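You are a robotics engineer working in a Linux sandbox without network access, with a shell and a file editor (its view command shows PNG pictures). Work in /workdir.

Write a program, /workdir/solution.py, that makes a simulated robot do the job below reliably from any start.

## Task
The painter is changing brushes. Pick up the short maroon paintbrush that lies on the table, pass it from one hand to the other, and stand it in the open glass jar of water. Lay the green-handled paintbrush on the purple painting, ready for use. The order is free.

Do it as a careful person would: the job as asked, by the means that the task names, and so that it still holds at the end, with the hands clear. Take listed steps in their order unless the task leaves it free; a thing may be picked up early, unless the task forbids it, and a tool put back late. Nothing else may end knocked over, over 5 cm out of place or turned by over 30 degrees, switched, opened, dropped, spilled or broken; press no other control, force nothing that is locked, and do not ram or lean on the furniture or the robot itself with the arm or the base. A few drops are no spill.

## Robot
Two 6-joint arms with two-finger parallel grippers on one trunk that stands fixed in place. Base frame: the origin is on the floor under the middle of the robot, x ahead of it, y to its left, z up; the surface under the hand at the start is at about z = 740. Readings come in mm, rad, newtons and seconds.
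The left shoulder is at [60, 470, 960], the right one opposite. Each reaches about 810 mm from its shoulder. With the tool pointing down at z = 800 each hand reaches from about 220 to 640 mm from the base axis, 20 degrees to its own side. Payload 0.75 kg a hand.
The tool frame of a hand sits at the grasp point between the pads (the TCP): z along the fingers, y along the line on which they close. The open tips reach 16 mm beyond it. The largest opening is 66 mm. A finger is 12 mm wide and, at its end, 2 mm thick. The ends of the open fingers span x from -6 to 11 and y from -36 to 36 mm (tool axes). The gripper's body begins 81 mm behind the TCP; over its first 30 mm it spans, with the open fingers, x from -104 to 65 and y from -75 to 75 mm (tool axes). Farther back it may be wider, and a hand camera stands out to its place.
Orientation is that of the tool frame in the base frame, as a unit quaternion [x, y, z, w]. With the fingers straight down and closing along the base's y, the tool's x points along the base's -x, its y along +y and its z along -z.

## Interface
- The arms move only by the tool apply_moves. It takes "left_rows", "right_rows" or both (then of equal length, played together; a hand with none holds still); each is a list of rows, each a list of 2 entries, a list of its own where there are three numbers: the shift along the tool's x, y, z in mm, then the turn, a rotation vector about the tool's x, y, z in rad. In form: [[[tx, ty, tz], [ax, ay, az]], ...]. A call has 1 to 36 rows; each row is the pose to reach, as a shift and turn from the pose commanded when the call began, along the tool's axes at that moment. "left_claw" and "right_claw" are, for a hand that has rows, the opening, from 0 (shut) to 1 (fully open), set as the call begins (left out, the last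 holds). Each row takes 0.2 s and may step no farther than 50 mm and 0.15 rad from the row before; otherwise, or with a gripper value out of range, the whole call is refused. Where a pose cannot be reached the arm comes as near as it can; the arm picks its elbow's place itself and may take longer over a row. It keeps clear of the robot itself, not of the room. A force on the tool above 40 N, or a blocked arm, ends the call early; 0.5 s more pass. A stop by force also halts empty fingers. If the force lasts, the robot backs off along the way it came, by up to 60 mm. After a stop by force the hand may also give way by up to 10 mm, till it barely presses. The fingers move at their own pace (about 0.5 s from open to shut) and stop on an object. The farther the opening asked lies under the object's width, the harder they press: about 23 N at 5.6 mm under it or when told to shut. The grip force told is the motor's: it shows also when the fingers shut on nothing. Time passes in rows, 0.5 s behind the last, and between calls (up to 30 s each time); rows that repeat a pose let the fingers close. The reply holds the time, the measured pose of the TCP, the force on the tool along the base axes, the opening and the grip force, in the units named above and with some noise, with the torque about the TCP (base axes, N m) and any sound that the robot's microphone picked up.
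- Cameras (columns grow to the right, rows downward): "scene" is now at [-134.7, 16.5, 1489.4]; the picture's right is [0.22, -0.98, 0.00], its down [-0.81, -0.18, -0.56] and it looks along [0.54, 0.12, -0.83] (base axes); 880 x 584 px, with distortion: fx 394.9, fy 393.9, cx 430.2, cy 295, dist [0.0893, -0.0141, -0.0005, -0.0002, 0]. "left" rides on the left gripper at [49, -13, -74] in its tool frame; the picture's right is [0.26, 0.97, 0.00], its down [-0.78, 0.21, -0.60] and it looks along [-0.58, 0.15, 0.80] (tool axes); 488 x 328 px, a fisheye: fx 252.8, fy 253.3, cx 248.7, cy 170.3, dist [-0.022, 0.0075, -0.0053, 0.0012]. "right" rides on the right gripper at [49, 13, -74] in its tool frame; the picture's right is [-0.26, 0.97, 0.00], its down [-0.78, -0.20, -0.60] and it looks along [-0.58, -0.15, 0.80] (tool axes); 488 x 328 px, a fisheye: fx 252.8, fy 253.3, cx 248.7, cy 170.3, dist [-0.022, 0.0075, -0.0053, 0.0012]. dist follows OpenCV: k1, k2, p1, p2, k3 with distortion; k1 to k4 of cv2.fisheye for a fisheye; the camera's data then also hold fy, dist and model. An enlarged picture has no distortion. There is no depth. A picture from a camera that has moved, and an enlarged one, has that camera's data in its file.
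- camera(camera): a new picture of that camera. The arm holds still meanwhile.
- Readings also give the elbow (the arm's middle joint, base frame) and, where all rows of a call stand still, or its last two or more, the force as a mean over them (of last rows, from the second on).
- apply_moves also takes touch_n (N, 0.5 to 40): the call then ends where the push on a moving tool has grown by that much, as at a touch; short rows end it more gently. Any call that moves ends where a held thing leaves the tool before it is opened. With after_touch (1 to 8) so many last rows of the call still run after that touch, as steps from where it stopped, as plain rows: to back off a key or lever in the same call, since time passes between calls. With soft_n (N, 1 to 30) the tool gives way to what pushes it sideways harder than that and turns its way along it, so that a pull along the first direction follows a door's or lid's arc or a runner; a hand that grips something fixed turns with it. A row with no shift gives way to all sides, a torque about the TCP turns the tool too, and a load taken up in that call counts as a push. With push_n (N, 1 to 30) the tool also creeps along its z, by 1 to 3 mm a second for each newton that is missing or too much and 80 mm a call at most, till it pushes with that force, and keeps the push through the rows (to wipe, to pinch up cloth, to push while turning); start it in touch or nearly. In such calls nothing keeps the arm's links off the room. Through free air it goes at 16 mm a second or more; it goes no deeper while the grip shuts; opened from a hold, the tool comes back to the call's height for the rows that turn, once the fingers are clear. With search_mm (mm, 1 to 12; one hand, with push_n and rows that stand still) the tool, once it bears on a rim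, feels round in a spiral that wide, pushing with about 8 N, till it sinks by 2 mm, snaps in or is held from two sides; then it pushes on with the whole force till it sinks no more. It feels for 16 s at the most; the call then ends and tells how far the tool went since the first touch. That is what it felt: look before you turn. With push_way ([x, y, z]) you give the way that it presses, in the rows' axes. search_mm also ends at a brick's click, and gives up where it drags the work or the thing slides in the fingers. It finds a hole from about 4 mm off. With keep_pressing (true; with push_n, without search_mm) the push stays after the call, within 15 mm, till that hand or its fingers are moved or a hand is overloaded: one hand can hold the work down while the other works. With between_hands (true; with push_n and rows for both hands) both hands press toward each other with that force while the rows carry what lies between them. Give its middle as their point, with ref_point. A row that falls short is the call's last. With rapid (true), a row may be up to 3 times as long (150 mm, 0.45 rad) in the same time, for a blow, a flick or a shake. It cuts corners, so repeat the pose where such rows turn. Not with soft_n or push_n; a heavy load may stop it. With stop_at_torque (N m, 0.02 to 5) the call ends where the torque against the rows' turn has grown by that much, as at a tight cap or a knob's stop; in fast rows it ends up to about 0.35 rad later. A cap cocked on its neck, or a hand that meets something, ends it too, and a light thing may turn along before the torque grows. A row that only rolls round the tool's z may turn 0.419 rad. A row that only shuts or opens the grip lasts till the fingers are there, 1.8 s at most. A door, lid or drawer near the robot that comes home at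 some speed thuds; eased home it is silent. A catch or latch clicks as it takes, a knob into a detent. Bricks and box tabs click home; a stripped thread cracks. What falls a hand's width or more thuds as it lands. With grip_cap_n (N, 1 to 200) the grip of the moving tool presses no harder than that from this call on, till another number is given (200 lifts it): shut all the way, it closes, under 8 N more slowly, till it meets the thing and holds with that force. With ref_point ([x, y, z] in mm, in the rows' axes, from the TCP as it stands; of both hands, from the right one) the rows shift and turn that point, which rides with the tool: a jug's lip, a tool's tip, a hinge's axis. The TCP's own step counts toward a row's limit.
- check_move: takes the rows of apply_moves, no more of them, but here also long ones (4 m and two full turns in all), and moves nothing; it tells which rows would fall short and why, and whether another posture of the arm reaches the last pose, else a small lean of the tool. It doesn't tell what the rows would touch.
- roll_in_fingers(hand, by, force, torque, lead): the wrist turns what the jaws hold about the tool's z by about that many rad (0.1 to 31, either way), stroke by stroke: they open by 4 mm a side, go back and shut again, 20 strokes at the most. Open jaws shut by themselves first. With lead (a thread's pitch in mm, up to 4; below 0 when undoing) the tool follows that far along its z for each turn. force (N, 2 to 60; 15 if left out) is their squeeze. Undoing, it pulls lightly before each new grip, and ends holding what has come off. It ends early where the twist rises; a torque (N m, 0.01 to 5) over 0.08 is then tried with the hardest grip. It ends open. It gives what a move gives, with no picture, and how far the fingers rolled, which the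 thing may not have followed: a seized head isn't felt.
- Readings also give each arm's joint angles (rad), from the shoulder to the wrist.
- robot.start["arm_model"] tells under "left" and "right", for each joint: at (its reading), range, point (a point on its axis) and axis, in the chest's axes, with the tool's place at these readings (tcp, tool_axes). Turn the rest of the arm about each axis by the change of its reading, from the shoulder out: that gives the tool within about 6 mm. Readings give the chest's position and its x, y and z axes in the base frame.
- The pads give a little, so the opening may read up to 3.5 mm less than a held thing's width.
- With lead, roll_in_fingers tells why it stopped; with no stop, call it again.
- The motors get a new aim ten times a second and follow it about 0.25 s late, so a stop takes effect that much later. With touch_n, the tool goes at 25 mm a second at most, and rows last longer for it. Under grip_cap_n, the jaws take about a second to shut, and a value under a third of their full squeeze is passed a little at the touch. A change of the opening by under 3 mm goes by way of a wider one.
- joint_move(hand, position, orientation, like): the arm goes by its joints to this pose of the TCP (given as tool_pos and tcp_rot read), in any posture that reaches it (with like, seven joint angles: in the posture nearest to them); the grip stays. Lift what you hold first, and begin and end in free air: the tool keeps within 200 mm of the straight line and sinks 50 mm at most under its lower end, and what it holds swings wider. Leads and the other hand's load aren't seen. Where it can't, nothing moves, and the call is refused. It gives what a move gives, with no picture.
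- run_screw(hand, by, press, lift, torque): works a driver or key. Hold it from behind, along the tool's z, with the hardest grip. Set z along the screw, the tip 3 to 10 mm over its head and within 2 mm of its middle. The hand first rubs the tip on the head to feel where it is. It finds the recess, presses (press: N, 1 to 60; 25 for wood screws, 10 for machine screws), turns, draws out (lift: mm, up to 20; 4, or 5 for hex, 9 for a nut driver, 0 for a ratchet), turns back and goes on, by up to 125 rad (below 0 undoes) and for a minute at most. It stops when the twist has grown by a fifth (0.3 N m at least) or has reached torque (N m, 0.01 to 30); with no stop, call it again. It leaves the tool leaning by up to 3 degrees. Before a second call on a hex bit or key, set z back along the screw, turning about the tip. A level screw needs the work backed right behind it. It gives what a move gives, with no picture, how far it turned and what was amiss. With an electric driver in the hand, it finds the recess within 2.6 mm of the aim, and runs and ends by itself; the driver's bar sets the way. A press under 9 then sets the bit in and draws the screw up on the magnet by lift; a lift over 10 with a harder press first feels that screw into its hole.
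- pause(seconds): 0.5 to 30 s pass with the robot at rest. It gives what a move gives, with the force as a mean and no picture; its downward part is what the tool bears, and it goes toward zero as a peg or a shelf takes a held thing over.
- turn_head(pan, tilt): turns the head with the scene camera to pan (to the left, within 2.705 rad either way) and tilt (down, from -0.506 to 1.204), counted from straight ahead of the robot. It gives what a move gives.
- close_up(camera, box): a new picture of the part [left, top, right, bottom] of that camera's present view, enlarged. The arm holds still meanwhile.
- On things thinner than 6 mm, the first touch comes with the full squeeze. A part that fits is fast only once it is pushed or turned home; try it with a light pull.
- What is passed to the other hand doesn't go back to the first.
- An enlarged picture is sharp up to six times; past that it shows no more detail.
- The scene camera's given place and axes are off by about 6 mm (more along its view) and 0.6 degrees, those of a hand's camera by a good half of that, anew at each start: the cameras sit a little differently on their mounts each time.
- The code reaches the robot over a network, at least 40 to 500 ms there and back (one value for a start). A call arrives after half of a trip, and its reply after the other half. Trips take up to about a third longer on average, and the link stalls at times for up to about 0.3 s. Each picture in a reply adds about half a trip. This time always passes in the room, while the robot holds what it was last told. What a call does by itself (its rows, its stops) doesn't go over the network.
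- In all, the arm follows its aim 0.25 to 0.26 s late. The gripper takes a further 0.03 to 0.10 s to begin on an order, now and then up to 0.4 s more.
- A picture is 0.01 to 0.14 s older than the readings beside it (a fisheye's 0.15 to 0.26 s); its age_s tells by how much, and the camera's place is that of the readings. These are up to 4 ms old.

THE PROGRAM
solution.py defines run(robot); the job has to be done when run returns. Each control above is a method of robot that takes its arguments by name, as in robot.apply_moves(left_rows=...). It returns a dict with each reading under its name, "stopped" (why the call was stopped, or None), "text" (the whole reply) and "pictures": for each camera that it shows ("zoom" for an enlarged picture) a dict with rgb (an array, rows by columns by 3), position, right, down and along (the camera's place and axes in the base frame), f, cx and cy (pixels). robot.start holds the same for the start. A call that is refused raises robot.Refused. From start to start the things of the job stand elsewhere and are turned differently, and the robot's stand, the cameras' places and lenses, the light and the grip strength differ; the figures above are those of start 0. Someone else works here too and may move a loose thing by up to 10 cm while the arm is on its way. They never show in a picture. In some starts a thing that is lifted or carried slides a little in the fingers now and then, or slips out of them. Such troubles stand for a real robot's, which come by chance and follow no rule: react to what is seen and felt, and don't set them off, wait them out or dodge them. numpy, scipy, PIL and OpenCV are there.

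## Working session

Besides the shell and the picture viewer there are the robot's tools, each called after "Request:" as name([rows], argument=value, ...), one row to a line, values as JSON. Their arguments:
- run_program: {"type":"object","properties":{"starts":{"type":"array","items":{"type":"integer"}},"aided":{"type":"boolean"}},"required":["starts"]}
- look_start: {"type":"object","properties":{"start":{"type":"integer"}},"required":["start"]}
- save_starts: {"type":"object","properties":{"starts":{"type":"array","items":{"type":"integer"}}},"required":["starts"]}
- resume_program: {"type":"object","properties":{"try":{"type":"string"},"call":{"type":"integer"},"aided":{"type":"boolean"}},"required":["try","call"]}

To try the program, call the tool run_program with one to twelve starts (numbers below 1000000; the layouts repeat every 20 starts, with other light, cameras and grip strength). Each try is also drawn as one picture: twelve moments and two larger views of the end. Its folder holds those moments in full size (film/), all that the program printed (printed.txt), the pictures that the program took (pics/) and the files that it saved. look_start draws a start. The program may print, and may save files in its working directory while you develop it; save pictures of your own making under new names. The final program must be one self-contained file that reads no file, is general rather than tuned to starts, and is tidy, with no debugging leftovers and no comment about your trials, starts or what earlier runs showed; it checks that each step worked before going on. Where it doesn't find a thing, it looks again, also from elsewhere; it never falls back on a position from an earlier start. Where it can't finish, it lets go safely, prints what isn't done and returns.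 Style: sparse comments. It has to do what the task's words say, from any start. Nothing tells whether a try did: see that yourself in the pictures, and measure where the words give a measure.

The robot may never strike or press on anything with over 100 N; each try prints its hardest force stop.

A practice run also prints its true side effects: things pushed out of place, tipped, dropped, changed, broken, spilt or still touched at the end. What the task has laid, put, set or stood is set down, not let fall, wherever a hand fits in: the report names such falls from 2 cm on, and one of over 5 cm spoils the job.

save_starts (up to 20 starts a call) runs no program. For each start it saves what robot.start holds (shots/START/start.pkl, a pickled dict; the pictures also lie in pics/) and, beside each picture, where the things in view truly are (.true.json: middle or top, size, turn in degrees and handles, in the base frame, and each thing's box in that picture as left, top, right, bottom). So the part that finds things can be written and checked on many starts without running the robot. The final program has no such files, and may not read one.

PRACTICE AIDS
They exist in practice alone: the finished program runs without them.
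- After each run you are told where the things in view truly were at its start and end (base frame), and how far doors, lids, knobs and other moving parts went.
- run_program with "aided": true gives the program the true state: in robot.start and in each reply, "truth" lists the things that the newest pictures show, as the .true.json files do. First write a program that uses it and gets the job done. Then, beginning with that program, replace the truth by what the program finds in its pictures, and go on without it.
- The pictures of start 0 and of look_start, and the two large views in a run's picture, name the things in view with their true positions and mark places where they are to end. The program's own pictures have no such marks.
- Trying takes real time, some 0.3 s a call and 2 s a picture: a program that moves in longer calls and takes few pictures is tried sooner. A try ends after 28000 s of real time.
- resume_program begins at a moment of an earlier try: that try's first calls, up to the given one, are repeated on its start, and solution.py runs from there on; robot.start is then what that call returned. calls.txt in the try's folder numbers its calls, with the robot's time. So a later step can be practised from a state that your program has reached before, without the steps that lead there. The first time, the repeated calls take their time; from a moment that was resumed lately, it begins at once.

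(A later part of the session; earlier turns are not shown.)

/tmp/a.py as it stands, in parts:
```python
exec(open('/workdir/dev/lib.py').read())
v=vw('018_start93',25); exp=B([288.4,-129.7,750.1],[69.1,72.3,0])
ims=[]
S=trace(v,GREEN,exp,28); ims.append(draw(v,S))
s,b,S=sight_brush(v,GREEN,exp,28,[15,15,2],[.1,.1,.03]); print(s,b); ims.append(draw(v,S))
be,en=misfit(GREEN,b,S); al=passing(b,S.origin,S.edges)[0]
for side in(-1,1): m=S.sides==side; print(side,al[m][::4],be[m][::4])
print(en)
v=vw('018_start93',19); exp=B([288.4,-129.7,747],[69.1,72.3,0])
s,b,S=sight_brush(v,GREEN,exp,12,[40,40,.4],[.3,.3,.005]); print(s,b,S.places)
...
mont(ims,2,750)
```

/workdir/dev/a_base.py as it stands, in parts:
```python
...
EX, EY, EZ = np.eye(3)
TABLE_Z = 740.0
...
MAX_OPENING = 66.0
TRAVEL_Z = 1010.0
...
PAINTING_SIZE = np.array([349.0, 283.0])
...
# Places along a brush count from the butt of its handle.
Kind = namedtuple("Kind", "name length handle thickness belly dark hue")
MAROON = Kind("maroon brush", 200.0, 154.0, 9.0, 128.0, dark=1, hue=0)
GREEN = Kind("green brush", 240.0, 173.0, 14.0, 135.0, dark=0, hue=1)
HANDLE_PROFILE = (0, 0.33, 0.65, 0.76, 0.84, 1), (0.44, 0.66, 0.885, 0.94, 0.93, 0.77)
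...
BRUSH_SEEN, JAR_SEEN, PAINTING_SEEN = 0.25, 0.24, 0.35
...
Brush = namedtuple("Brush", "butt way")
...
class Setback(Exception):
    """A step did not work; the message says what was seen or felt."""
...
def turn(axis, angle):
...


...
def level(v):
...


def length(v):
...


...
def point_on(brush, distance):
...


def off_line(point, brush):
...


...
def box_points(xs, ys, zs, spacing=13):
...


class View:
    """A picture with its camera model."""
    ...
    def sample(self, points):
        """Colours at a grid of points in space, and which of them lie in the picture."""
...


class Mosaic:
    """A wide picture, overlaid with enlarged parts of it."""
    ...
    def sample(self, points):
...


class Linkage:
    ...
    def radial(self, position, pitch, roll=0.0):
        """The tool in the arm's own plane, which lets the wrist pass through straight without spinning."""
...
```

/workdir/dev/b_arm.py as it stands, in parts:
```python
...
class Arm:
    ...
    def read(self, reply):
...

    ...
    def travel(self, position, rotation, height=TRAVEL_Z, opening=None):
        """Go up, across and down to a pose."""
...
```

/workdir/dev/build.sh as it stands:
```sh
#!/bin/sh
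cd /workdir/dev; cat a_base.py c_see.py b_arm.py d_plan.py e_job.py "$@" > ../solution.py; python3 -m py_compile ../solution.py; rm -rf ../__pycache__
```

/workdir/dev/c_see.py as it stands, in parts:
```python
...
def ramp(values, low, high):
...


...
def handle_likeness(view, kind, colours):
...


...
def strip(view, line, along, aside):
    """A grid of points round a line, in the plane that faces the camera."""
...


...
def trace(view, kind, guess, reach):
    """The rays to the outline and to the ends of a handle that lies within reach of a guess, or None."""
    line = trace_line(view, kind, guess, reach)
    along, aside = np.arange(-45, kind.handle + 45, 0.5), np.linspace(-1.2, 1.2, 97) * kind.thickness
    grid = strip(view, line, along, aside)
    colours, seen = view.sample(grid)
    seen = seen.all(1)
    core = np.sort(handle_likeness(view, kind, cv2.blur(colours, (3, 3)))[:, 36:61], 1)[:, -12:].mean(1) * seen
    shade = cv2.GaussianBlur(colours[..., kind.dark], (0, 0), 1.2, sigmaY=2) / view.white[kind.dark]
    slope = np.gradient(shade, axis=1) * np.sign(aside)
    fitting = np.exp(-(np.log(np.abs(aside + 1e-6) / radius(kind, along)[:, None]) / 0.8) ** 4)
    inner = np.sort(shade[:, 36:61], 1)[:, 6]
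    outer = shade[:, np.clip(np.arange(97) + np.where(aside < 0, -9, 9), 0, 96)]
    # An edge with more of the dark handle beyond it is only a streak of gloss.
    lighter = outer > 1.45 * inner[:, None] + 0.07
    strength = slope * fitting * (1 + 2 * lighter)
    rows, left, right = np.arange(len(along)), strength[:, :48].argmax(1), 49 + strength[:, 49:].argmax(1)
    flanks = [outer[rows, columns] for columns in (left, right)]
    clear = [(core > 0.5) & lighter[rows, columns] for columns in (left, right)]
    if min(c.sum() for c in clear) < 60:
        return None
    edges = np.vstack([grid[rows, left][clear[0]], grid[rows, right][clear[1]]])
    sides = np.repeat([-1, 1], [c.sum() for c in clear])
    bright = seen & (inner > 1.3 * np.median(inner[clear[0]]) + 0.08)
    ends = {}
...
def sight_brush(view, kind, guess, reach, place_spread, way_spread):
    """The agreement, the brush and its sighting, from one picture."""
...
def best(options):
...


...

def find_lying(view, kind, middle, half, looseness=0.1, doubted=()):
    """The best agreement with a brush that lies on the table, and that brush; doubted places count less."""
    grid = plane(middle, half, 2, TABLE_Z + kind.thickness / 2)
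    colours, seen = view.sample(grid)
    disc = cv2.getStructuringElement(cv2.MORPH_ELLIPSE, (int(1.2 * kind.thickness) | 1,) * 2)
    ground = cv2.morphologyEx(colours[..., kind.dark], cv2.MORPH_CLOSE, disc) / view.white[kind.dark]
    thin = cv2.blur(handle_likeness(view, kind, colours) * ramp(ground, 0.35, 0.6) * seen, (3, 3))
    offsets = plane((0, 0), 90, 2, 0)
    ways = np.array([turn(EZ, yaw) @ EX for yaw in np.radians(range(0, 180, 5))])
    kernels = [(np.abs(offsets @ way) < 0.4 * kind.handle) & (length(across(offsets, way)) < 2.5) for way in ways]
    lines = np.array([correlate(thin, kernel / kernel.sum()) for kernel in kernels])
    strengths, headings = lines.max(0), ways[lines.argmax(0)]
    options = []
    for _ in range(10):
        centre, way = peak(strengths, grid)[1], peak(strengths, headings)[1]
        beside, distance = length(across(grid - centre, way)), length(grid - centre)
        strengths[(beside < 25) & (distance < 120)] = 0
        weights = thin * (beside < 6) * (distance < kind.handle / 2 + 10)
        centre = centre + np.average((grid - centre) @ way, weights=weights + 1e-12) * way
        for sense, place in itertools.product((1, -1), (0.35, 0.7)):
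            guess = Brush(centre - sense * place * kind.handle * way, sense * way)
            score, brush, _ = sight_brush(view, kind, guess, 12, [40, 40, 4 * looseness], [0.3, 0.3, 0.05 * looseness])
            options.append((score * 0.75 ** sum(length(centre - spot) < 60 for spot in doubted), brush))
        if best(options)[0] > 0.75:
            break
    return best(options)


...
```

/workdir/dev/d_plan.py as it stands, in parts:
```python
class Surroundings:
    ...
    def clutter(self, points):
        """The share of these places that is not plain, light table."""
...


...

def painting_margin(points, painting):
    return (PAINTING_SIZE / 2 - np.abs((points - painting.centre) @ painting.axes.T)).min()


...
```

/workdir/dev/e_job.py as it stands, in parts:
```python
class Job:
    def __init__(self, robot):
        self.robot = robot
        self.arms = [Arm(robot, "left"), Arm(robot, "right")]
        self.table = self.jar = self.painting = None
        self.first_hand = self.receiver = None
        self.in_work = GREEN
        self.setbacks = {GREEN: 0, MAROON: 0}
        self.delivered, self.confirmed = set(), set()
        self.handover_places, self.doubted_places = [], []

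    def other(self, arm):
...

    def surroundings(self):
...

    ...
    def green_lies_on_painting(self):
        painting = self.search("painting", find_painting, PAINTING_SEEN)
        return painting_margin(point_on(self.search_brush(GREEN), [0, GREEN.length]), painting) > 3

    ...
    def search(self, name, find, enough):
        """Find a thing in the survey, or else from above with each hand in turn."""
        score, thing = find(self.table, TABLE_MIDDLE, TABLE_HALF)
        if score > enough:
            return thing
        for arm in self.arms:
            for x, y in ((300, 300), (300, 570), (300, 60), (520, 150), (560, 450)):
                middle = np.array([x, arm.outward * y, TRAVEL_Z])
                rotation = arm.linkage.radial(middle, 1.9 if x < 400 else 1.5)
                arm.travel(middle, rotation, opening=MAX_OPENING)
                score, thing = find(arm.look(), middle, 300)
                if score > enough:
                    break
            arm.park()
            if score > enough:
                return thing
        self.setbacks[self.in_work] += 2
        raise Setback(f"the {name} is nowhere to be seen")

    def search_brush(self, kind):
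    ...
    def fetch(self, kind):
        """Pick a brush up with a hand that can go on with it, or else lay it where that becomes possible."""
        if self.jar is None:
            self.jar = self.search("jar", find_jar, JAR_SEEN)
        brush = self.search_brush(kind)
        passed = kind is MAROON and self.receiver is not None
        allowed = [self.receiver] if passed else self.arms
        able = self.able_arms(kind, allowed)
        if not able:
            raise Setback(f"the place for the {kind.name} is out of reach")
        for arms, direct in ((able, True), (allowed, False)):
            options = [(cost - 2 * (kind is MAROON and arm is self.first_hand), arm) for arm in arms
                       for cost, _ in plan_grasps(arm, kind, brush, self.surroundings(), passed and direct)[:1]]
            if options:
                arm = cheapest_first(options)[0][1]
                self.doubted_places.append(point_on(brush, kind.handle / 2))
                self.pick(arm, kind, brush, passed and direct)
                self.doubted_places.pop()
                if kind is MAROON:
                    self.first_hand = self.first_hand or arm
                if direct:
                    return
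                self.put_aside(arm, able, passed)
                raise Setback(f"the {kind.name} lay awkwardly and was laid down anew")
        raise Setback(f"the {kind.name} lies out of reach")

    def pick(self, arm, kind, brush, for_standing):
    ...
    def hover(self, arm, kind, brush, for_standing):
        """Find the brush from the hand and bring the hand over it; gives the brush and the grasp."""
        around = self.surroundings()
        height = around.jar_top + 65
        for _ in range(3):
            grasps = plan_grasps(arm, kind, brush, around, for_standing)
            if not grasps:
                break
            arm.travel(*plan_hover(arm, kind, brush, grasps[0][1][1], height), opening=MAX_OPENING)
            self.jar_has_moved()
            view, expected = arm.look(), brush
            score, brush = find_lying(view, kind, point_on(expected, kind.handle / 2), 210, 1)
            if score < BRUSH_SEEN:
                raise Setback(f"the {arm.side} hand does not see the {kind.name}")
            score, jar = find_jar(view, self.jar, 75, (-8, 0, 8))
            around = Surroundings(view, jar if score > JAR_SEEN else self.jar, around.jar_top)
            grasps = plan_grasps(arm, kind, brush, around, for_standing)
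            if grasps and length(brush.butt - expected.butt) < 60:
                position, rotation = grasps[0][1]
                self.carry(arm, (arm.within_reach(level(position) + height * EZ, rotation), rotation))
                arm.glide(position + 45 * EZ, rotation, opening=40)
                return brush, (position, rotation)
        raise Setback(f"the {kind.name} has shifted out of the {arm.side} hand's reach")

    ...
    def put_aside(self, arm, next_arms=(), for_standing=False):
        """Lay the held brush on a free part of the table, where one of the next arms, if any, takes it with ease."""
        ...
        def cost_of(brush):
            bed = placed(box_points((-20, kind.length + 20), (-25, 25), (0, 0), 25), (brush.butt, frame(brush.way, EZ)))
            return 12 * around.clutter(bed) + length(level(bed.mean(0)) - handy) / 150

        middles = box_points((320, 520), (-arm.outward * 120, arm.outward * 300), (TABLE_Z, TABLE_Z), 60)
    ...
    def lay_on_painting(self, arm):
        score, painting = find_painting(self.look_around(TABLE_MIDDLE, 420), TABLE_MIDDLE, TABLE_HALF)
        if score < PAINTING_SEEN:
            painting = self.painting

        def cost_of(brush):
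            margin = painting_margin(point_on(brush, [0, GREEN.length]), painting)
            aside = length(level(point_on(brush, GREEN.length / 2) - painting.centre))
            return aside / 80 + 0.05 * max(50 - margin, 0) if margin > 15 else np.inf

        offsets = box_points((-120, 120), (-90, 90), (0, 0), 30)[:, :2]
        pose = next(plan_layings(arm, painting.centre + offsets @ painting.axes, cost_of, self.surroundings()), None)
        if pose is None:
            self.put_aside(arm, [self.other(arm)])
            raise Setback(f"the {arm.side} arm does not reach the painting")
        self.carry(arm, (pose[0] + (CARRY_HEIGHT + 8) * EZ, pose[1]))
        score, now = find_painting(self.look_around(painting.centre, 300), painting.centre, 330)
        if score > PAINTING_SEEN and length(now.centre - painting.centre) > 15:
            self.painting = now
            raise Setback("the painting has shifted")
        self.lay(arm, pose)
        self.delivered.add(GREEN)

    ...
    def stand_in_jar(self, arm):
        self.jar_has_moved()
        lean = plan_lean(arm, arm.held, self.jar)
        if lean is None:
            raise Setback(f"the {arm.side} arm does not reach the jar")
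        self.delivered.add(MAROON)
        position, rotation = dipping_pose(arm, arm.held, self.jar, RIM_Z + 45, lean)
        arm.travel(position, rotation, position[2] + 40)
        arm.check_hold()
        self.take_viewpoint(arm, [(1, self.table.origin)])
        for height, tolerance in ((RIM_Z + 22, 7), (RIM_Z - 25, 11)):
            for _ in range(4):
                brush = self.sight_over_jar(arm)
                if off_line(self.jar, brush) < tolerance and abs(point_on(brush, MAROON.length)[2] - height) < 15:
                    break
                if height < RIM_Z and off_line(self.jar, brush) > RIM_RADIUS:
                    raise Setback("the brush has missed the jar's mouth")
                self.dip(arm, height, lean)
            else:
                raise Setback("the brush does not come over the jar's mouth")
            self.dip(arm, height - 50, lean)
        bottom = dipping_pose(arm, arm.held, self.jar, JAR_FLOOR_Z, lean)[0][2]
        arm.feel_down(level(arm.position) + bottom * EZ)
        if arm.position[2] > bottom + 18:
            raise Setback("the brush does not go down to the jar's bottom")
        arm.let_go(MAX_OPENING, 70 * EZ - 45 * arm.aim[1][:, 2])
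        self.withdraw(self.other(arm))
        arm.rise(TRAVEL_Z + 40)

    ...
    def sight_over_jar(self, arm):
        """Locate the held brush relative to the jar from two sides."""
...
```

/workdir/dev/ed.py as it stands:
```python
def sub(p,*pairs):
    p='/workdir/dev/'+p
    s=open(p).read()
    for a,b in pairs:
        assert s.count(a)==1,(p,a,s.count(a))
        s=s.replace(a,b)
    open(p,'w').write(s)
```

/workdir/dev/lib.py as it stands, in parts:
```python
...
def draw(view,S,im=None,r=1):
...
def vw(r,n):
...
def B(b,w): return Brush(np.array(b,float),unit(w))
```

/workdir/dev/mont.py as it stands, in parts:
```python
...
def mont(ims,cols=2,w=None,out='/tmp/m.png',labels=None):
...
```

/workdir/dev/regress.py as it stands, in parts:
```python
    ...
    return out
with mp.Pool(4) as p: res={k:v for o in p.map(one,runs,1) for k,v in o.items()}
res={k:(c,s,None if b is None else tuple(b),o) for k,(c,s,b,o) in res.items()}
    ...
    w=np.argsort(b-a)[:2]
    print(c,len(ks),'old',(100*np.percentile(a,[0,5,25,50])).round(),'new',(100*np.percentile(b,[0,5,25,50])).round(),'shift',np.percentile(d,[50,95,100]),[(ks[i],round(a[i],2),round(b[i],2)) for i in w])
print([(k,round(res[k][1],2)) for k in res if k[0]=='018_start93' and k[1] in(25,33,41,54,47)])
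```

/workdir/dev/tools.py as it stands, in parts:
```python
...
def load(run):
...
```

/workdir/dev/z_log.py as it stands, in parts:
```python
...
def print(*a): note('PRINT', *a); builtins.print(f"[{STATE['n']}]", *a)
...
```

```bash
cd /workdir; sed -i 's/round(a\[i\],2),round(b\[i\],2)/int(100*a[i]),int(100*b[i])/; s/round(res\[k\]\[1\],2)/int(100*res[k][1])/; s/mp.Pool(4)/mp.Pool(2)/' dev/regress.py; python3 - <<'E'
exec(open('/workdir/dev/ed.py').read())
sub('c_see.py',
("""    core = np.sort(handle_likeness(view, kind, cv2.blur(colours, (3, 3)))[:, 36:61], 1)[:, -12:].mean(1) * seen
""","""    likeness = handle_likeness(view, kind, cv2.blur(colours, (3, 3)))
    core = np.sort(likeness[:, 36:61], 1)[:, -12:].mean(1) * seen
"""),
("""    strength = slope * fitting * (1 + 2 * lighter)
""","""    # An edge without the handle's colour inside it is that of a shadow or of something else.
    within = cv2.blur(cv2.dilate(likeness, np.ones((1, 7))), (1, 9))[:, np.arange(97) + np.where(aside < 0, 5, -5)]
    strength = slope * fitting * (1 + 2 * lighter) * (0.1 + ramp(within, 0.35, 0.75))
"""))
E
time python3 dev/regress.py a | cut -c1-220; python3 /tmp/a.py
```

```text
('g', False, True, 'find') 86 old [39. 84. 90. 96.] new [39. 83. 90. 96.] shift [0.2 2.  3.9] [(('010_start46', 4), 90, 84), (('011_start10', 4), 89, 84)]
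('g', False, True, 'held') 142 old [23. 28. 36. 43.] new [23. 30. 37. 43.] shift [0.1 0.8 2.5] [(('012_start1', 6), 34, 31), (('013_start18', 7), 42, 41)]
('g', False, True, 'sight') 153 old [26. 36. 45. 49.] new [33. 42. 47. 52.] shift [ 0.2  9.5 50.6] [(('014_start9013', 5), 50, 38), (('012_start5', 6), 48, 47)]
('g', True, False, 'find') 70 old [20. 38. 57. 64.] new [34. 45. 59. 67.] shift [1.6 5.1 6.3] [(('010_start49', 14), 47, 34), (('011_start1', 51), 96, 96)]
('m', False, False, 'sight') 287 old [36. 59. 64. 69.] new [40. 59. 64. 69.] shift [0.1 1.3 3. ] [(('014_start6015', 30), 78, 68), (('014_start10008', 23), 59, 57)]
('m', False, True, 'find') 140 old [ 0. 16. 64. 72.] new [ 7. 19. 61. 70.] shift [ 1.3  7.8 18.9] [(('012_start5', 30), 88, 73), (('011_start5', 38), 67, 54)]
('m', False, True, 'held') 245 old [ 0. 24. 38. 50.] new [ 0. 24. 39. 50.] shift [ 0.3  4.7 19.1] [(('011_start14', 23), 22, 0), (('013_start14', 18), 22, 0)]
('m', False, True, 'sight') 196 old [28. 46. 58. 68.] new [19. 45. 57. 68.] shift [0.2 1.9 8.8] [(('011_start15', 21), 89, 78), (('013_start6', 26), 89, 78)]
('m', True, False, 'sight') 200 old [ 9. 53. 70. 80.] new [ 9. 53. 71. 80.] shift [0.1 0.8 6.5] [(('012_start7', 45), 63, 58), (('011_start12', 33), 65, 60)]
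[(('018_start93', 25), 45), (('018_start93', 33), 44), (('018_start93', 41), 43), (('018_start93', 47), 54), (('018_start93', 54), 44)]
0.4198071790280431 Brush(butt=array([ 286. , -135.6,  746.6]), way=array([ 0.7,  0.7, -0. ]))
-1 [ 94.3 100.3 106.2 112.1 118.  124.  129.9 135.8 141.8 147.7 153.7 159.6 165.6 171.6 177.6] [ 0.  -0.1  0.1 -0.   0.1  0.3  0.1  0.2 -0.1  0.1  0.3  0.1  0.2  0.   2.8]
1 [ 94.7 100.6 106.5 112.5 118.4 124.3 130.3 136.2 142.1 148.1 154.  160.  165.9 171.9] [ 1.8  1.7  1.9 -0.3 -0.4 -0.4 -0.5 -0.5 -0.4 -0.2 -0.3 -0.3 -0.  -0.1]
[0.3]
0.3659057921729429 Brush(butt=array([ 287.2, -144.2,  747. ]), way=array([ 0.7,  0.7, -0. ])) [  0. 173.]
real	1m13.875s
user	2m21.770s
sys	0m1.165s
```

View /tmp/m.png

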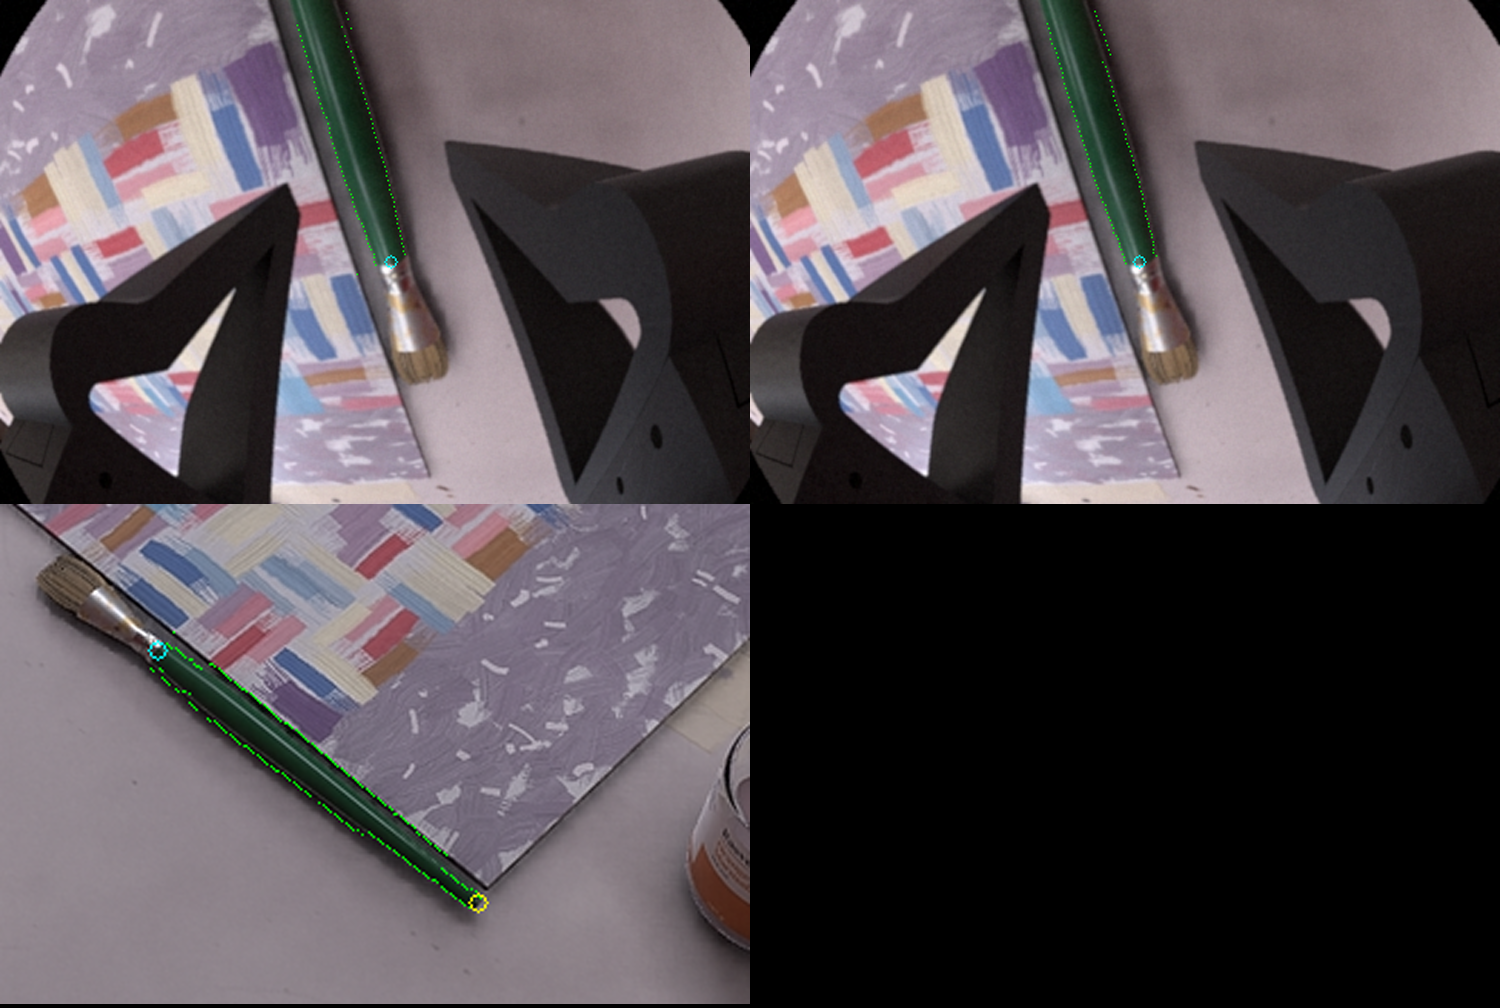

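```bash
cd /workdir; cat > /tmp/b.py <<'E'
import pickle
exec(open('/workdir/dev/lib.py').read())
A,N=(pickle.load(open(f'/tmp/reg_{n}.pkl','rb')) for n in('base','a'))
ks=[k for k in A if A[k][0][0]=='g' and A[k][2] and N[k][2]]
d=lambda k:point_on(Brush(*A[k][2]),100)-point_on(Brush(*N[k][2]),100)
ks.sort(key=lambda k:-length(d(k)))
ims=[];lab=[]
for k in ks[:12]: print(k,A[k][0],round(A[k][1],2),round(N[k][1],2),d(k),point_on(Brush(*N[k][2]),100))
for k in ks[:3]+[('010_start49',14)]:
    v=vw(*k); s,b,S=sight_brush(v,GREEN,Brush(*A[k][2]),12,8,.06); ims.append(draw(v,S)); lab.append(str(k)+' %.2f'%s)
mont(ims,2,650,labels=lab)
E
python3 /tmp/b.py; grep "pic5 g" runs/014_start9013/out.txt
```

```text
('018_start93', 25) ('g', False, True, 'sight') 0.26 0.46 [-25.5 -16.3  40.5] [357.9 -63.  742.2]
('018_start93', 33) ('g', False, True, 'sight') 0.26 0.44 [-24.3 -15.1  40.2] [357.1 -63.5 742.2]
('018_start93', 41) ('g', False, True, 'sight') 0.27 0.44 [-24.7 -15.1  39.2] [356.9 -63.5 743.2]
('018_start93', 54) ('g', False, True, 'sight') 0.27 0.45 [-23.8 -15.5  39.3] [357.1 -63.7 742.6]
('010_start51', 14) ('g', False, True, 'sight') 0.36 0.54 [-4.1 13.2 21.5] [309.3 235.4 747.4]
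('010_start49', 6) ('g', False, True, 'sight') 0.36 0.48 [-6.7 13.9 19.1] [305.3 358.3 746.4]
('014_start2011', 6) ('g', False, True, 'sight') 0.37 0.54 [-2.9 12.2 20.7] [309.4 236.5 744.3]
('014_start9013', 5) ('g', False, True, 'sight') 0.51 0.39 [11.2  5.4  5.4] [582.6 226.3 740.5]
('010_start51', 13) ('g', False, True, 'sight') 0.38 0.5 [-1.   2.8  6.1] [309.6 235.6 747.2]
('010_start51', 7) ('g', False, True, 'sight') 0.39 0.42 [-0.5  4.7  4.5] [306.1 244.6 766.7]
('010_start53', 65) ('g', True, False, 'find') 0.58 0.84 [-3.9  1.4  4.7] [ 504.6 -157.2  745.5]
('010_start53', 31) ('g', True, False, 'find') 0.6 0.86 [-3.6  1.5  4.7] [ 505.7 -157.3  744.6]
[23 36s] sight_brush pic5 g -> (0.51 B([505.7 186.4 749.3],[88.9 45.7 -3.2]) S(131,[173.])) 0.1s
```

View /tmp/m.png

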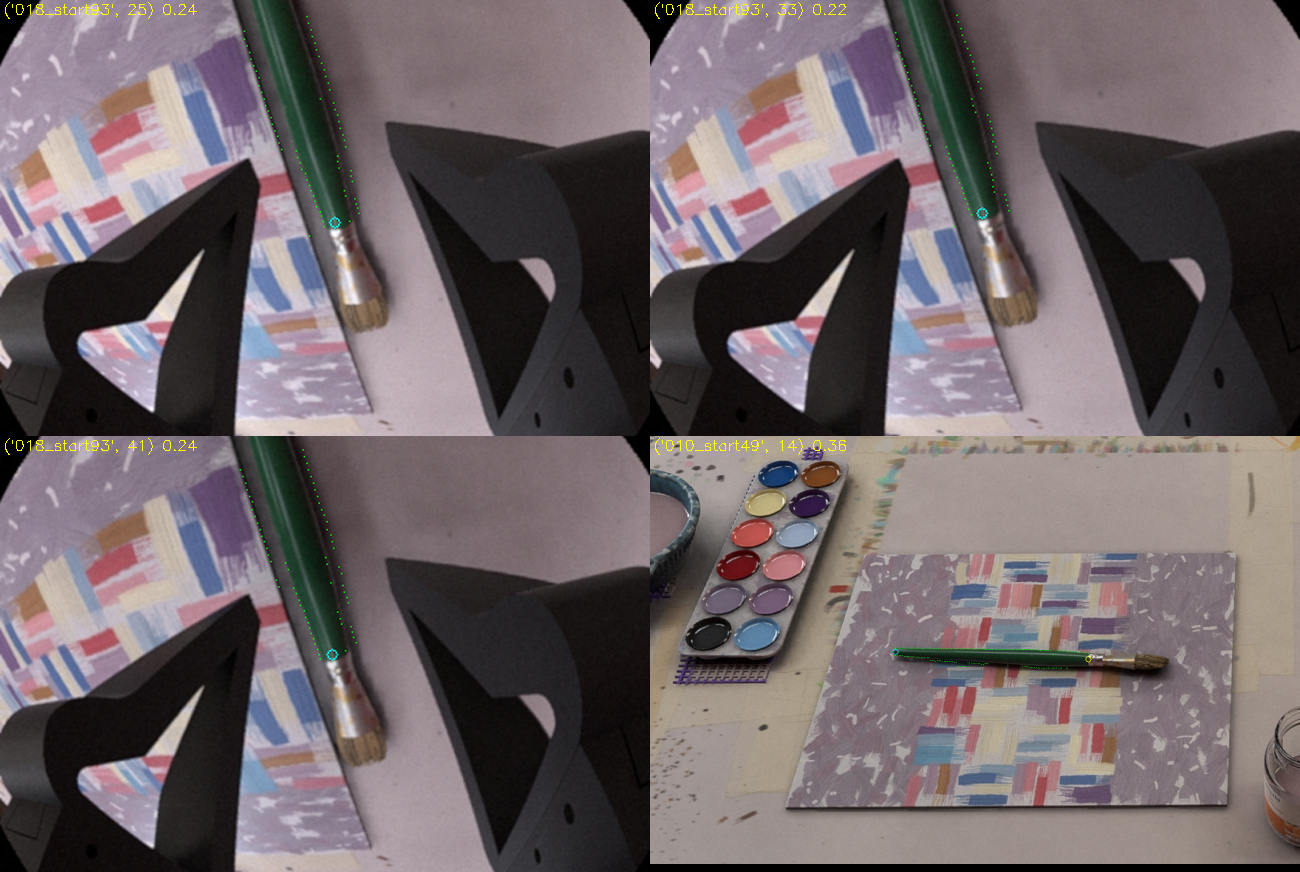

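```bash
cd /workdir; python3 - <<'E'
exec(open('/workdir/dev/ed.py').read())
sub('a_base.py',
('"name length handle thickness belly dark hue")','"name length handle thickness belly dark hue vividness")'),
("dark=1, hue=0)","dark=1, hue=0, vividness=0.4)"),
("dark=0, hue=1)","dark=0, hue=1, vividness=0.93)"))
sub('c_see.py',
("(0.1 + ramp(within, 0.35, 0.75))","(1 - kind.vividness * ramp(within, 0.8, 0.4))"),
('''def find_lying(view''','''def bristle_contrast(view, kind, brush):
    """How much darker it is where the bristles belong than just as far beyond the butt."""
    along, aside = np.arange(kind.length - 26, kind.length - 6), np.arange(-5.0, 6)
    here, there = (view.sample(strip(view, brush, places, aside))[0].mean(-1).min(1).mean() + 1
                   for places in (along, kind.handle - along))
    return (there - here) / (there + here)


def find_lying(view'''))
E
python3 dev/regress.py b | cut -c1-200
cat > /tmp/c.py <<'E'
import re,pickle,multiprocessing as mp
exec(open('/workdir/dev/lib.py').read())
cv2.setNumThreads(1)
runs=sorted(p.split('/')[-2] for p in glob.glob('/workdir/runs/*/out.txt') if p.split('/')[-2]>='010')
def one(r):
    out=[]; L=load('/workdir/runs/'+r)
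    for l in open(f'/workdir/runs/{r}/out.txt'):
        m=re.search(r'\[(\d+) .*find_lying +(pic\d+)? ?([gm]) -> \(([\d.]+) B\(\[(.*?)\],\[(.*?)\]',l)
        if not m or float(m[4])<0.25: continue
        k=GREEN if m[3]=='g' else MAROON
        g=B(np.array(m[5].split(),float),np.array(m[6].split(),float))
        if m[2]: v=vw(r,int(m[2][3:])); loose=1 if v.fisheye else .1
        else:
            i=max(i for i,e in enumerate(L) if e['n']<=int(m[1]) and e['cam']=='scene' and e['pic'].get('dist') is not None and e['pic']['rgb'].shape[1]==880 and e['pic']['f']<450)
            v=Mosaic(View(L[i]['pic']),[View(e['pic']) for e in L[i+1:i+3]]); loose=.1
        res=[]
        for guess in (g,Brush(point_on(g,k.handle),-g.way)):
            s,b,_=sight_brush(v,k,guess,12,[40,40,4*loose],[.3,.3,.05*loose])
            res+= [s, bristle_contrast(v,k,b) if b else 0]
        out.append((r,int(m[1]),m[3],loose,*res))
    return out
with mp.Pool(2) as p: res=[x for o in p.map(one,runs,1) for x in o]
for k in 'gm':
    for loose in(.1,1):
        R=[x for x in res if x[2]==k and x[3]==loose]; a=np.array([x[4:] for x in R])
        print(k,loose,len(R),'score gap',(100*np.percentile(a[:,0]-a[:,2],[0,5,25,50])).round(),'cue',(100*np.percentile(a[:,1],[0,5,10,25,50])).round())
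        print('  ',[(x[0][4:],x[1],*[int(100*y) for y in x[4:]]) for x in R if x[5]<0.05][:14])
E
python3 /tmp/c.py
```

```text
('g', False, True, 'find') 86 old [39. 84. 90. 96.] new [39. 83. 89. 96.] shift [0.2 2.  4.1] [(('010_start56', 4), 98, 88), (('010_start46', 4), 90, 84)]
('g', False, True, 'held') 142 old [23. 28. 36. 43.] new [23. 29. 36. 43.] shift [ 0.1  1.2 14.4] [(('013_start14', 10), 40, 32), (('012_start1', 6), 34, 31)]
('g', False, True, 'sight') 153 old [26. 36. 45. 49.] new [33. 42. 48. 52.] shift [ 0.2 17.7 50.6] [(('014_start9013', 5), 50, 38), (('012_start5', 6), 48, 45)]
('g', True, False, 'find') 70 old [20. 38. 57. 64.] new [34. 46. 59. 67.] shift [2.  5.6 6.6] [(('010_start49', 14), 47, 34), (('010_start46', 37), 43, 42)]
('m', False, False, 'sight') 287 old [36. 59. 64. 69.] new [38. 59. 64. 69.] shift [0.1 0.9 4.9] [(('011_start2', 46), 92, 81), (('010_start43', 33), 79, 73)]
('m', False, True, 'find') 140 old [ 0. 16. 64. 72.] new [11. 22. 63. 71.] shift [ 0.8  5.4 13.6] [(('012_start5', 30), 88, 81), (('010_start56', 17), 86, 79)]
('m', False, True, 'held') 245 old [ 0. 24. 38. 50.] new [ 0. 23. 39. 50.] shift [ 0.3  3.4 20.7] [(('011_start1', 17), 40, 0), (('010_start44', 27), 39, 31)]
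('m', False, True, 'sight') 196 old [28. 46. 58. 68.] new [19. 46. 58. 68.] shift [0.1 1.1 8.9] [(('012_start15', 30), 28, 18), (('012_start14', 17), 83, 73)]
('m', True, False, 'sight') 200 old [ 9. 53. 70. 80.] new [ 9. 53. 71. 80.] shift [0.1 0.4 6.3] [(('012_start7', 45), 63, 57), (('012_start8', 31), 11, 8)]
[(('018_start93', 25), 45), (('018_start93', 33), 44), (('018_start93', 41), 44), (('018_start93', 47), 54), (('018_start93', 54), 44)]multiprocessing.pool.RemoteTraceback: 
"""
Traceback (most recent call last):
  File "/tmp/c.py", line 14, in one
    i=max(i for i,e in enumerate(L) if e['n']<=int(m[1]) and e['cam']=='scene' and e['pic'].get('dist') is not None and e['pic']['rgb'].shape[1]==880 and e['pic']['f']<450)
ValueError: max() iterable argument is empty
"""

The above exception was the direct cause of the following exception:

Traceback (most recent call last):
  File "/tmp/c.py", line 22, in <module>
    with mp.Pool(2) as p: res=[x for o in p.map(one,runs,1) for x in o]
                                          ~~~~~^^^^^^^^^^^^
ValueError: max() iterable argument is empty
```

```bash
cd /workdir; sed -i 's/vividness=0.4)/vividness=0.0)/; s/vividness=0.93/vividness=0.9/' dev/a_base.py; sed -i 's/ramp(within, 0.8, 0.4)/ramp(within, 0.75, 0.35)/' dev/c_see.py; sed -i "s/ and e\['pic'\]\['rgb'\].shape\[1\]==880 and e\['pic'\]\['f'\]<450//" /tmp/c.py; time python3 /tmp/c.py 2>&1 | tail -12
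```

```text
g 0.1 277 score gap [-31.  10.  32.  39.] cue [-45. -21.  16.  31.  37.]
   [('start40', 12, 63, -20, 40, 23), ('start45', 10, 67, -10, 31, 13), ('start49', 78, 34, -45, 49, 63), ('start49', 78, 40, -42, 63, 59), ('start53', 140, 93, -24, 39, 20), ('start56', 14, 24, -20, 24, 49), ('start1', 12, 68, -27, 27, -29), ('start5', 10, 62, -12, 42, -9), ('start7', 12, 93, -14, 39, -24), ('start1', 12, 68, -26, 24, -2), ('start16', 75, 36, -38, 56, 45), ('start16', 129, 41, -37, 59, 45), ('start5', 10, 65, -8, 42, -11), ('start7', 12, 93, -13, 40, -24)]
g 1 85 score gap [17. 38. 45. 55.] cue [-60.   8.  13.  21.  26.]
   [('start1', 16, 89, -59, 46, 49), ('start1', 16, 89, -59, 46, 50), ('start1', 16, 88, -59, 47, 47)]
m 0.1 123 score gap [-17.  -0.  22.  46.] cue [-57. -47. -11.  16.  35.]
   [('start2', 183, 73, -9, 43, -2), ('start8', 211, 2, -50, 19, 22), ('start1', 128, 43, -11, 38, 10), ('start1', 162, 43, -10, 42, 7), ('start1', 195, 44, -10, 43, 8), ('start1', 228, 26, -47, 17, 83), ('start8', 202, 68, -31, 28, 32), ('start8', 255, 74, -24, 33, 22), ('start8', 331, 35, -6, 29, 49), ('start13', 73, 72, -10, 40, 1), ('start13', 134, 31, -56, 12, 61), ('start13', 158, 31, -56, 12, 60), ('start8', 197, 82, -51, 44, 48), ('start8', 259, 68, -47, 51, 30)]
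m 1 127 score gap [-8.  4. 25. 36.] cue [-72. -34.  -6.   2.  21.]
   [('start56', 86, 85, 3, 40, -5), ('start58', 78, 88, 4, 44, -6), ('start1', 126, 69, -3, 48, -1), ('start1', 153, 68, -4, 48, -3), ('start1', 181, 67, -4, 46, 4), ('start1', 210, 68, -4, 48, 0), ('start1', 241, 66, -1, 47, 0), ('start1', 267, 69, -4, 48, 0), ('start15', 85, 48, -8, 23, 3), ('start15', 91, 69, 1, 30, -7), ('start5', 104, 58, -63, 33, 64), ('start5', 107, 73, 4, 30, 33), ('start5', 110, 65, 2, 30, -1), ('start5', 148, 52, -66, 45, 62)]
real	1m49.946s
user	3m30.761s
sys	0m1.853s
```

```bash
cd /workdir; python3 - <<'E'
import re
p='/workdir/dev/c_see.py'; s=open(p).read()
a=s.index('def bristle_contrast'); b=s.index('def find_lying')
s=s[:a]+'''def bristle_contrast(view, kind, brush):
    """How much darker it is where the bristles belong than on both sides of there."""
    grid = strip(view, brush, np.arange(kind.length - 26, kind.length - 8), np.linspace(-1.5, 1.5, 19) * kind.thickness)
    shade = view.sample(grid)[0].mean((0, 2)) + 0.1 * view.white.mean()
    return max(1 - shade[7:12].min() / min(shade[:3].mean(), shade[-3:].mean()), 0)


'''+s[b:]
open(p,'w').write(s)
E
sed -i 's/if x\[5\]<0.05\]\[:14\]/if x[5]<x[7]-0.05][:24]/; s/\[0,5,10,25,50\])).round())/[0,5,10,25,50])).round(),"wrong",(100*np.percentile(a[:,7],[50,75,90,95])).round())/' /tmp/c.py; time python3 /tmp/c.py 2>&1 | tail -12
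```

```text
Traceback (most recent call last):
  File "/tmp/c.py", line 26, in <module>
    print(k,loose,len(R),'score gap',(100*np.percentile(a[:,0]-a[:,2],[0,5,25,50])).round(),'cue',(100*np.percentile(a[:,1],[0,5,10,25,50])).round(),"wrong",(100*np.percentile(a[:,7],[50,75,90,95])).round())
                                                                                                                                                                                ~^^^^^
IndexError: index 7 is out of bounds for axis 1 with size 4
real	1m46.694s
user	3m24.025s
sys	0m1.755s
```

```bash
cd /workdir; sed -i 's/a\[:,7\]/a[:,3]/' /tmp/c.py; time python3 /tmp/c.py 2>&1 | tail -12
```

```text
g 0.1 277 score gap [-31.  10.  32.  39.] cue [ 0.  1.  7. 28. 36.] wrong [ 0.  4.  8. 23.]
   [('start49', 78, 34, 2, 49, 56), ('start49', 78, 40, 2, 63, 53), ('start1', 12, 68, 24, 24, 62), ('start16', 75, 36, 2, 56, 41), ('start16', 129, 41, 3, 59, 41), ('start1', 12, 68, 16, 26, 61), ('start6', 14, 65, 51, 32, 58), ('start3010', 78, 42, 0, 50, 33), ('start3010', 214, 41, 0, 52, 33), ('start93', 143, 42, 0, 34, 44), ('start93', 176, 42, 0, 34, 44), ('start93', 209, 41, 0, 29, 45)]
g 1 85 score gap [17. 38. 45. 55.] cue [ 0.  0.  5. 20. 26.] wrong [ 0.  2. 60. 66.]
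   [('start40', 16, 96, 0, 39, 68), ('start15', 18, 39, 0, 22, 55), ('start4', 14, 97, 29, 40, 64), ('start7', 16, 96, 34, 38, 65), ('start16', 15, 87, 41, 40, 59), ('start17', 22, 96, 0, 38, 60), ('start2', 16, 99, 27, 40, 67), ('start7', 16, 96, 35, 38, 65), ('start11019', 18, 94, 33, 30, 69), ('start8016', 15, 83, 20, 40, 59), ('start8016', 22, 96, 24, 39, 67), ('start93', 85, 89, 17, 36, 61)]
m 0.1 123 score gap [-17.  -0.  22.  46.] cue [ 0.  0.  2. 23. 33.] wrong [ 0. 11. 32. 54.]
   [('start2', 183, 73, 21, 43, 29), ('start8', 211, 2, 6, 19, 16), ('start1', 128, 43, 1, 38, 24), ('start1', 162, 43, 0, 42, 29), ('start1', 195, 44, 0, 43, 27), ('start1', 228, 26, 0, 17, 70), ('start8', 331, 35, 5, 29, 58), ('start13', 134, 31, 0, 12, 55), ('start13', 158, 31, 0, 12, 55), ('start19', 74, 89, 32, 29, 55)]
m 1 127 score gap [-8.  4. 25. 36.] cue [ 0.  0.  4. 11. 25.] wrong [ 0.  4. 49. 60.]
   [('start53', 216, 86, 26, 43, 57), ('start10', 143, 86, 24, 42, 37), ('start2', 91, 71, 26, 41, 48), ('start5', 107, 73, 0, 30, 46), ('start5', 130, 69, 45, 38, 60), ('start5', 151, 76, 0, 31, 48), ('start5', 174, 71, 45, 35, 60), ('start5', 189, 29, 2, 38, 75), ('start5', 195, 72, 0, 30, 60), ('start2', 90, 67, 26, 42, 48), ('start2', 147, 73, 24, 43, 48), ('start8', 207, 83, 29, 46, 48), ('start8', 284, 60, 17, 51, 71), ('start8', 304, 64, 18, 52, 73), ('start1003', 78, 75, 21, 43, 29), ('start9013', 87, 72, 28, 41, 53), ('start93', 300, 73, 27, 44, 52)]
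real	1m58.162s
user	3m46.374s
sys	0m1.630s
```

```bash
cd /workdir; python3 - <<'E'
exec(open('/workdir/dev/ed.py').read())
p='/workdir/dev/c_see.py'; s=open(p).read()
a=s.index('def bristle_contrast'); b=s.index('def find_lying')
s=s[:a]+'''def bristle_contrast(view, kind, brush):
    """How well something dark and narrow, and not of the handle's colour, shows where the bristles belong."""
    grid = strip(view, brush, np.arange(kind.length - 26, kind.length - 8), np.linspace(-1.5, 1.5, 19) * kind.thickness)
    colours = view.sample(grid)[0].mean(0)
    shade = colours.mean(1) + 0.1 * view.white.mean()
    contrast = max(1 - shade[7:12].min() / min(shade[:3].mean(), shade[-3:].mean()), 0)
    return contrast * (1 - handle_likeness(view, kind, colours[7:12]).max())


'''+s[b:]
open(p,'w').write(s)
sub('c_see.py',
("""            options.append((score * 0.75 ** sum(length(centre - spot) < 60 for spot in doubted), brush))
        if best(options)[0] > 0.75:
            break
    return best(options)
""","""            score *= 0.75 ** sum(length(centre - spot) < 60 for spot in doubted)
            options.append((score and score * (1 + bristle_contrast(view, kind, brush)), score, brush))
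        if best(options)[1] > 0.75:
            break
    return best(options)[1:]
"""))
E
cat > /tmp/d.py <<'E'
import re,pickle,multiprocessing as mp
exec(open('/workdir/dev/lib.py').read())
cv2.setNumThreads(1)
runs=sorted(p.split('/')[-2] for p in glob.glob('/workdir/runs/*/out.txt') if p.split('/')[-2][:3] in ('010','014','018') or p.split('/')[-2][4:] in('start8','start16'))
def one(r):
    out=[]; L=load('/workdir/runs/'+r)
    if r<'010': return out
    for l in open(f'/workdir/runs/{r}/out.txt'):
        m=re.search(r'\[(\d+) .*find_lying +(pic\d+)? ?([gm]) -> \(([\d.]+) B\(\[(.*?)\],\[(.*?)\]',l)
        if not m or float(m[4])<0.2: continue
        k=GREEN if m[3]=='g' else MAROON
        g=B(np.array(m[5].split(),float),np.array(m[6].split(),float))
        if m[2]: v=vw(r,int(m[2][3:])); loose=1 if v.fisheye and v.origin[2]<1060 else .1
        else:
            i=max(i for i,e in enumerate(L) if e['n']<=int(m[1]) and e['cam']=='scene' and e['pic'].get('dist') is not None)
            v=Mosaic(View(L[i]['pic']),[View(e['pic']) for e in L[i+1:i+3]]); loose=.1
        s,b=find_lying(v,k,point_on(g,k.handle/2),200,loose)
        out.append((r,int(m[1]),m[2],m[3],loose,float(m[4]),s,length(b.butt-g.butt) if b else 999,b.way@g.way if b else 0))
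    return out
with mp.Pool(2) as p: res=[x for o in p.map(one,runs,1) for x in o]
for k in 'gm':
    for loose in(.1,1):
        R=[x for x in res if x[3]==k and x[4]==loose]; a=np.array([x[5:] for x in R])
        print(k,loose,len(R),'old',(100*np.percentile(a[:,0],[0,5,25,50])).round(),'new',(100*np.percentile(a[:,1],[0,5,25,50])).round())
        print('  ',[(x[0],x[1],x[2],int(100*x[5]),int(100*x[6]),int(x[7]),round(float(x[8]),1)) for x in R if x[7]>15])
E
time python3 /tmp/d.py 2>&1 | tail
```

```text
g 0.1 120 old [20. 32. 62. 67.] new [25. 47. 63. 71.]
   [('010_start49', 78, 'pic14', 54, 45, 178, -1.0), ('010_start49', 78, None, 54, 65, 175, -1.0), ('012_start16', 75, None, 49, 61, 176, -1.0), ('012_start16', 129, None, 48, 64, 175, -1.0), ('014_start3010', 78, None, 50, 52, 177, -1.0), ('014_start3010', 214, None, 50, 53, 175, -1.0), ('018_start93', 143, None, 45, 46, 177, -1.0), ('018_start93', 176, None, 34, 55, 177, -1.0), ('018_start93', 209, None, 25, 52, 176, -1.0), ('018_start93', 268, None, 28, 48, 36, 1.0)]
g 1 42 old [84. 88. 94. 97.] new [79. 90. 94. 97.]
   []
m 0.1 55 old [20. 20. 37. 78.] new [19. 20. 43. 80.]
   [('011_start8', 187, None, 20, 40, 295, -1.0), ('011_start8', 193, 'pic34', 36, 21, 127, 1.0), ('011_start8', 211, None, 35, 39, 295, -1.0), ('011_start8', 230, None, 21, 38, 295, -1.0), ('011_start8', 236, 'pic46', 35, 20, 279, -1.0), ('011_start8', 253, None, 20, 39, 295, -1.0), ('011_start8', 259, 'pic52', 35, 19, 211, -1.0), ('011_start8', 276, None, 23, 42, 291, -1.0), ('011_start8', 282, 'pic58', 37, 19, 236, 0.7), ('011_start8', 299, None, 20, 38, 295, -1.0), ('011_start8', 305, 'pic64', 37, 19, 233, 0.7), ('012_start8', 331, None, 42, 49, 200, -1.0), ('012_start8', 337, None, 39, 43, 198, -1.0), ('013_start8', 318, None, 24, 33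, 135, 0.9)]
m 1 38 old [54. 60. 73. 83.] new [54. 60. 73. 83.]
   [('013_start8', 284, 'pic50', 54, 53, 32, 1.0), ('013_start8', 304, 'pic55', 56, 56, 37, 1.0)]
real	6m40.234s
user	12m20.101s
sys	0m1.240s
```

```bash
cd /workdir; python3 - <<'E'
exec(open('/workdir/dev/ed.py').read())
sub('d_plan.py',
('''def painting_margin(points, painting):
    return (PAINTING_SIZE / 2 - np.abs((points - painting.centre) @ painting.axes.T)).min()
''','''def painting_margins(points, painting):
    """How far inside the painting's edge each point lies."""
    return (PAINTING_SIZE / 2 - np.abs((points - painting.centre) @ painting.axes.T)).min(-1)
'''))
sub('e_job.py',
("""        self.first_hand = self.receiver = None
""","""        self.receiver, self.preferred = None, {}
"""),
("return painting_margin(point_on(self.search_brush(GREEN), [0, GREEN.length]), painting) > 3",
 "return min(painting_margins(point_on(self.search_brush(GREEN), [0, GREEN.length]), painting)) > 3"),
("margin = painting_margin(point_on(brush, [0, GREEN.length]), painting)",
 "margin = min(painting_margins(point_on(brush, [0, GREEN.length]), painting))"),
('''or else from above with each hand in turn."""''','''or else with each hand in turn, from above where the survey shows table."""'''),
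("""                middle = np.array([x, arm.outward * y, TRAVEL_Z])
                rotation = arm.linkage.radial(middle, 1.9 if x < 400 else 1.5)
                arm.travel(middle, rotation, opening=MAX_OPENING)
""","""                middle = np.array([x, arm.outward * y, TABLE_Z])
                if self.surroundings().clutter(middle + box_points((-70, 70), (-70, 70), (0, 0), 35)) > 0.6:
                    continue
                rotation = arm.linkage.radial(middle, 1.9 if x < 400 else 1.5)
                arm.travel(level(middle) + (TRAVEL_Z + 40) * EZ, rotation, opening=MAX_OPENING)
"""),
("(cost - 2 * (kind is MAROON and arm is self.first_hand), arm)","(cost - 2 * (arm is self.preferred.get(kind)), arm)"),
("""                self.doubted_places.append(point_on(brush, kind.handle / 2))
                self.pick(arm, kind, brush, passed and direct)
                self.doubted_places.pop()
                if kind is MAROON:
                    self.first_hand = self.first_hand or arm
""","""                self.pick(arm, kind, brush, passed and direct)
                if kind is MAROON:
                    self.preferred.setdefault(MAROON, arm)
"""),
("""            if score < BRUSH_SEEN:
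                raise Setback(f"the {arm.side} hand does not see the {kind.name}")
""","""            if score < 2 * BRUSH_SEEN:
                self.doubted_places.append(point_on(expected, kind.handle / 2))
            if score < BRUSH_SEEN:
                raise Setback(f"the {arm.side} hand does not see the {kind.name}")
"""),
("""            return 12 * around.clutter(bed) + length(level(bed.mean(0)) - handy) / 150
""","""            painted = np.mean(painting_margins(bed, self.painting) > -5) if self.painting else 0
            return 12 * around.clutter(bed) + 8 * painted + length(level(bed.mean(0)) - handy) / 150
"""),
("""        if pose is None:
            self.put_aside(arm, [self.other(arm)])
""","""        if pose is None:
            self.preferred[GREEN] = self.other(arm)
            self.put_aside(arm, [self.other(arm)])
"""),
("""            for _ in range(4):
                brush = self.sight_over_jar(arm)
                if off_line(self.jar, brush) < tolerance and abs(point_on(brush, MAROON.length)[2] - height) < 15:
""","""            for allowed in range(tolerance, tolerance + 5):
                brush = self.sight_over_jar(arm)
                if off_line(self.jar, brush) < allowed and abs(point_on(brush, MAROON.length)[2] - height) < 15:
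"""))
E
sh dev/build.sh z_log.py; awk 'length>120' dev/[a-e]_*.py; grep -n "first_hand\|painting_margin(" dev/[a-ey]_*.py; grep -h "put_aside" -A3 runs/01[0-4]*11/out.txt runs/01[04]*start51/out.txt | cut -c1-170 | head
```

```text
[133 185s] > Job.put_aside right (right)
[133 185s] plan_grasps m -> ((0.87 ([380.4   6.  755.8] x[85.3 49.2 17.4]z[ 15.    8.7 -98.5]))) 0.1s
[138 204s] Arm.travel right at [376.8   0.8 784.1] lag [-0.2 -3.3 -5.3] w 7.0 F [-1.9 -2.3  5. ] q [-0.6  0.5  1. ]  
[138 204s] > Job.lay right ([377.    4.1 754.4] x[-74.4 -43.  -51.1]z[ 44.3  25.6 -85.9])
--
[129 208s] > Job.put_aside right (right)
[129 208s] plan_grasps m -> ((0.44 ([383.5 -63.6 756. ] x[ 96.6 -25.9   0. ]z[   0.    0. -100.]))) 0.2s
[133 228s] Arm.travel right at [377.1 -64.6 785.8] lag [-0.7 -2.5 -3.6] w 7.2 F [-0.5  0.1  4.1] q [-0.7  0.9  1.8]  
[133 228s] > Job.lay right ([377.8 -62.1 754.4] x[-83.   22.2 -51.2]z[ 49.5 -13.3 -85.9])
--
```

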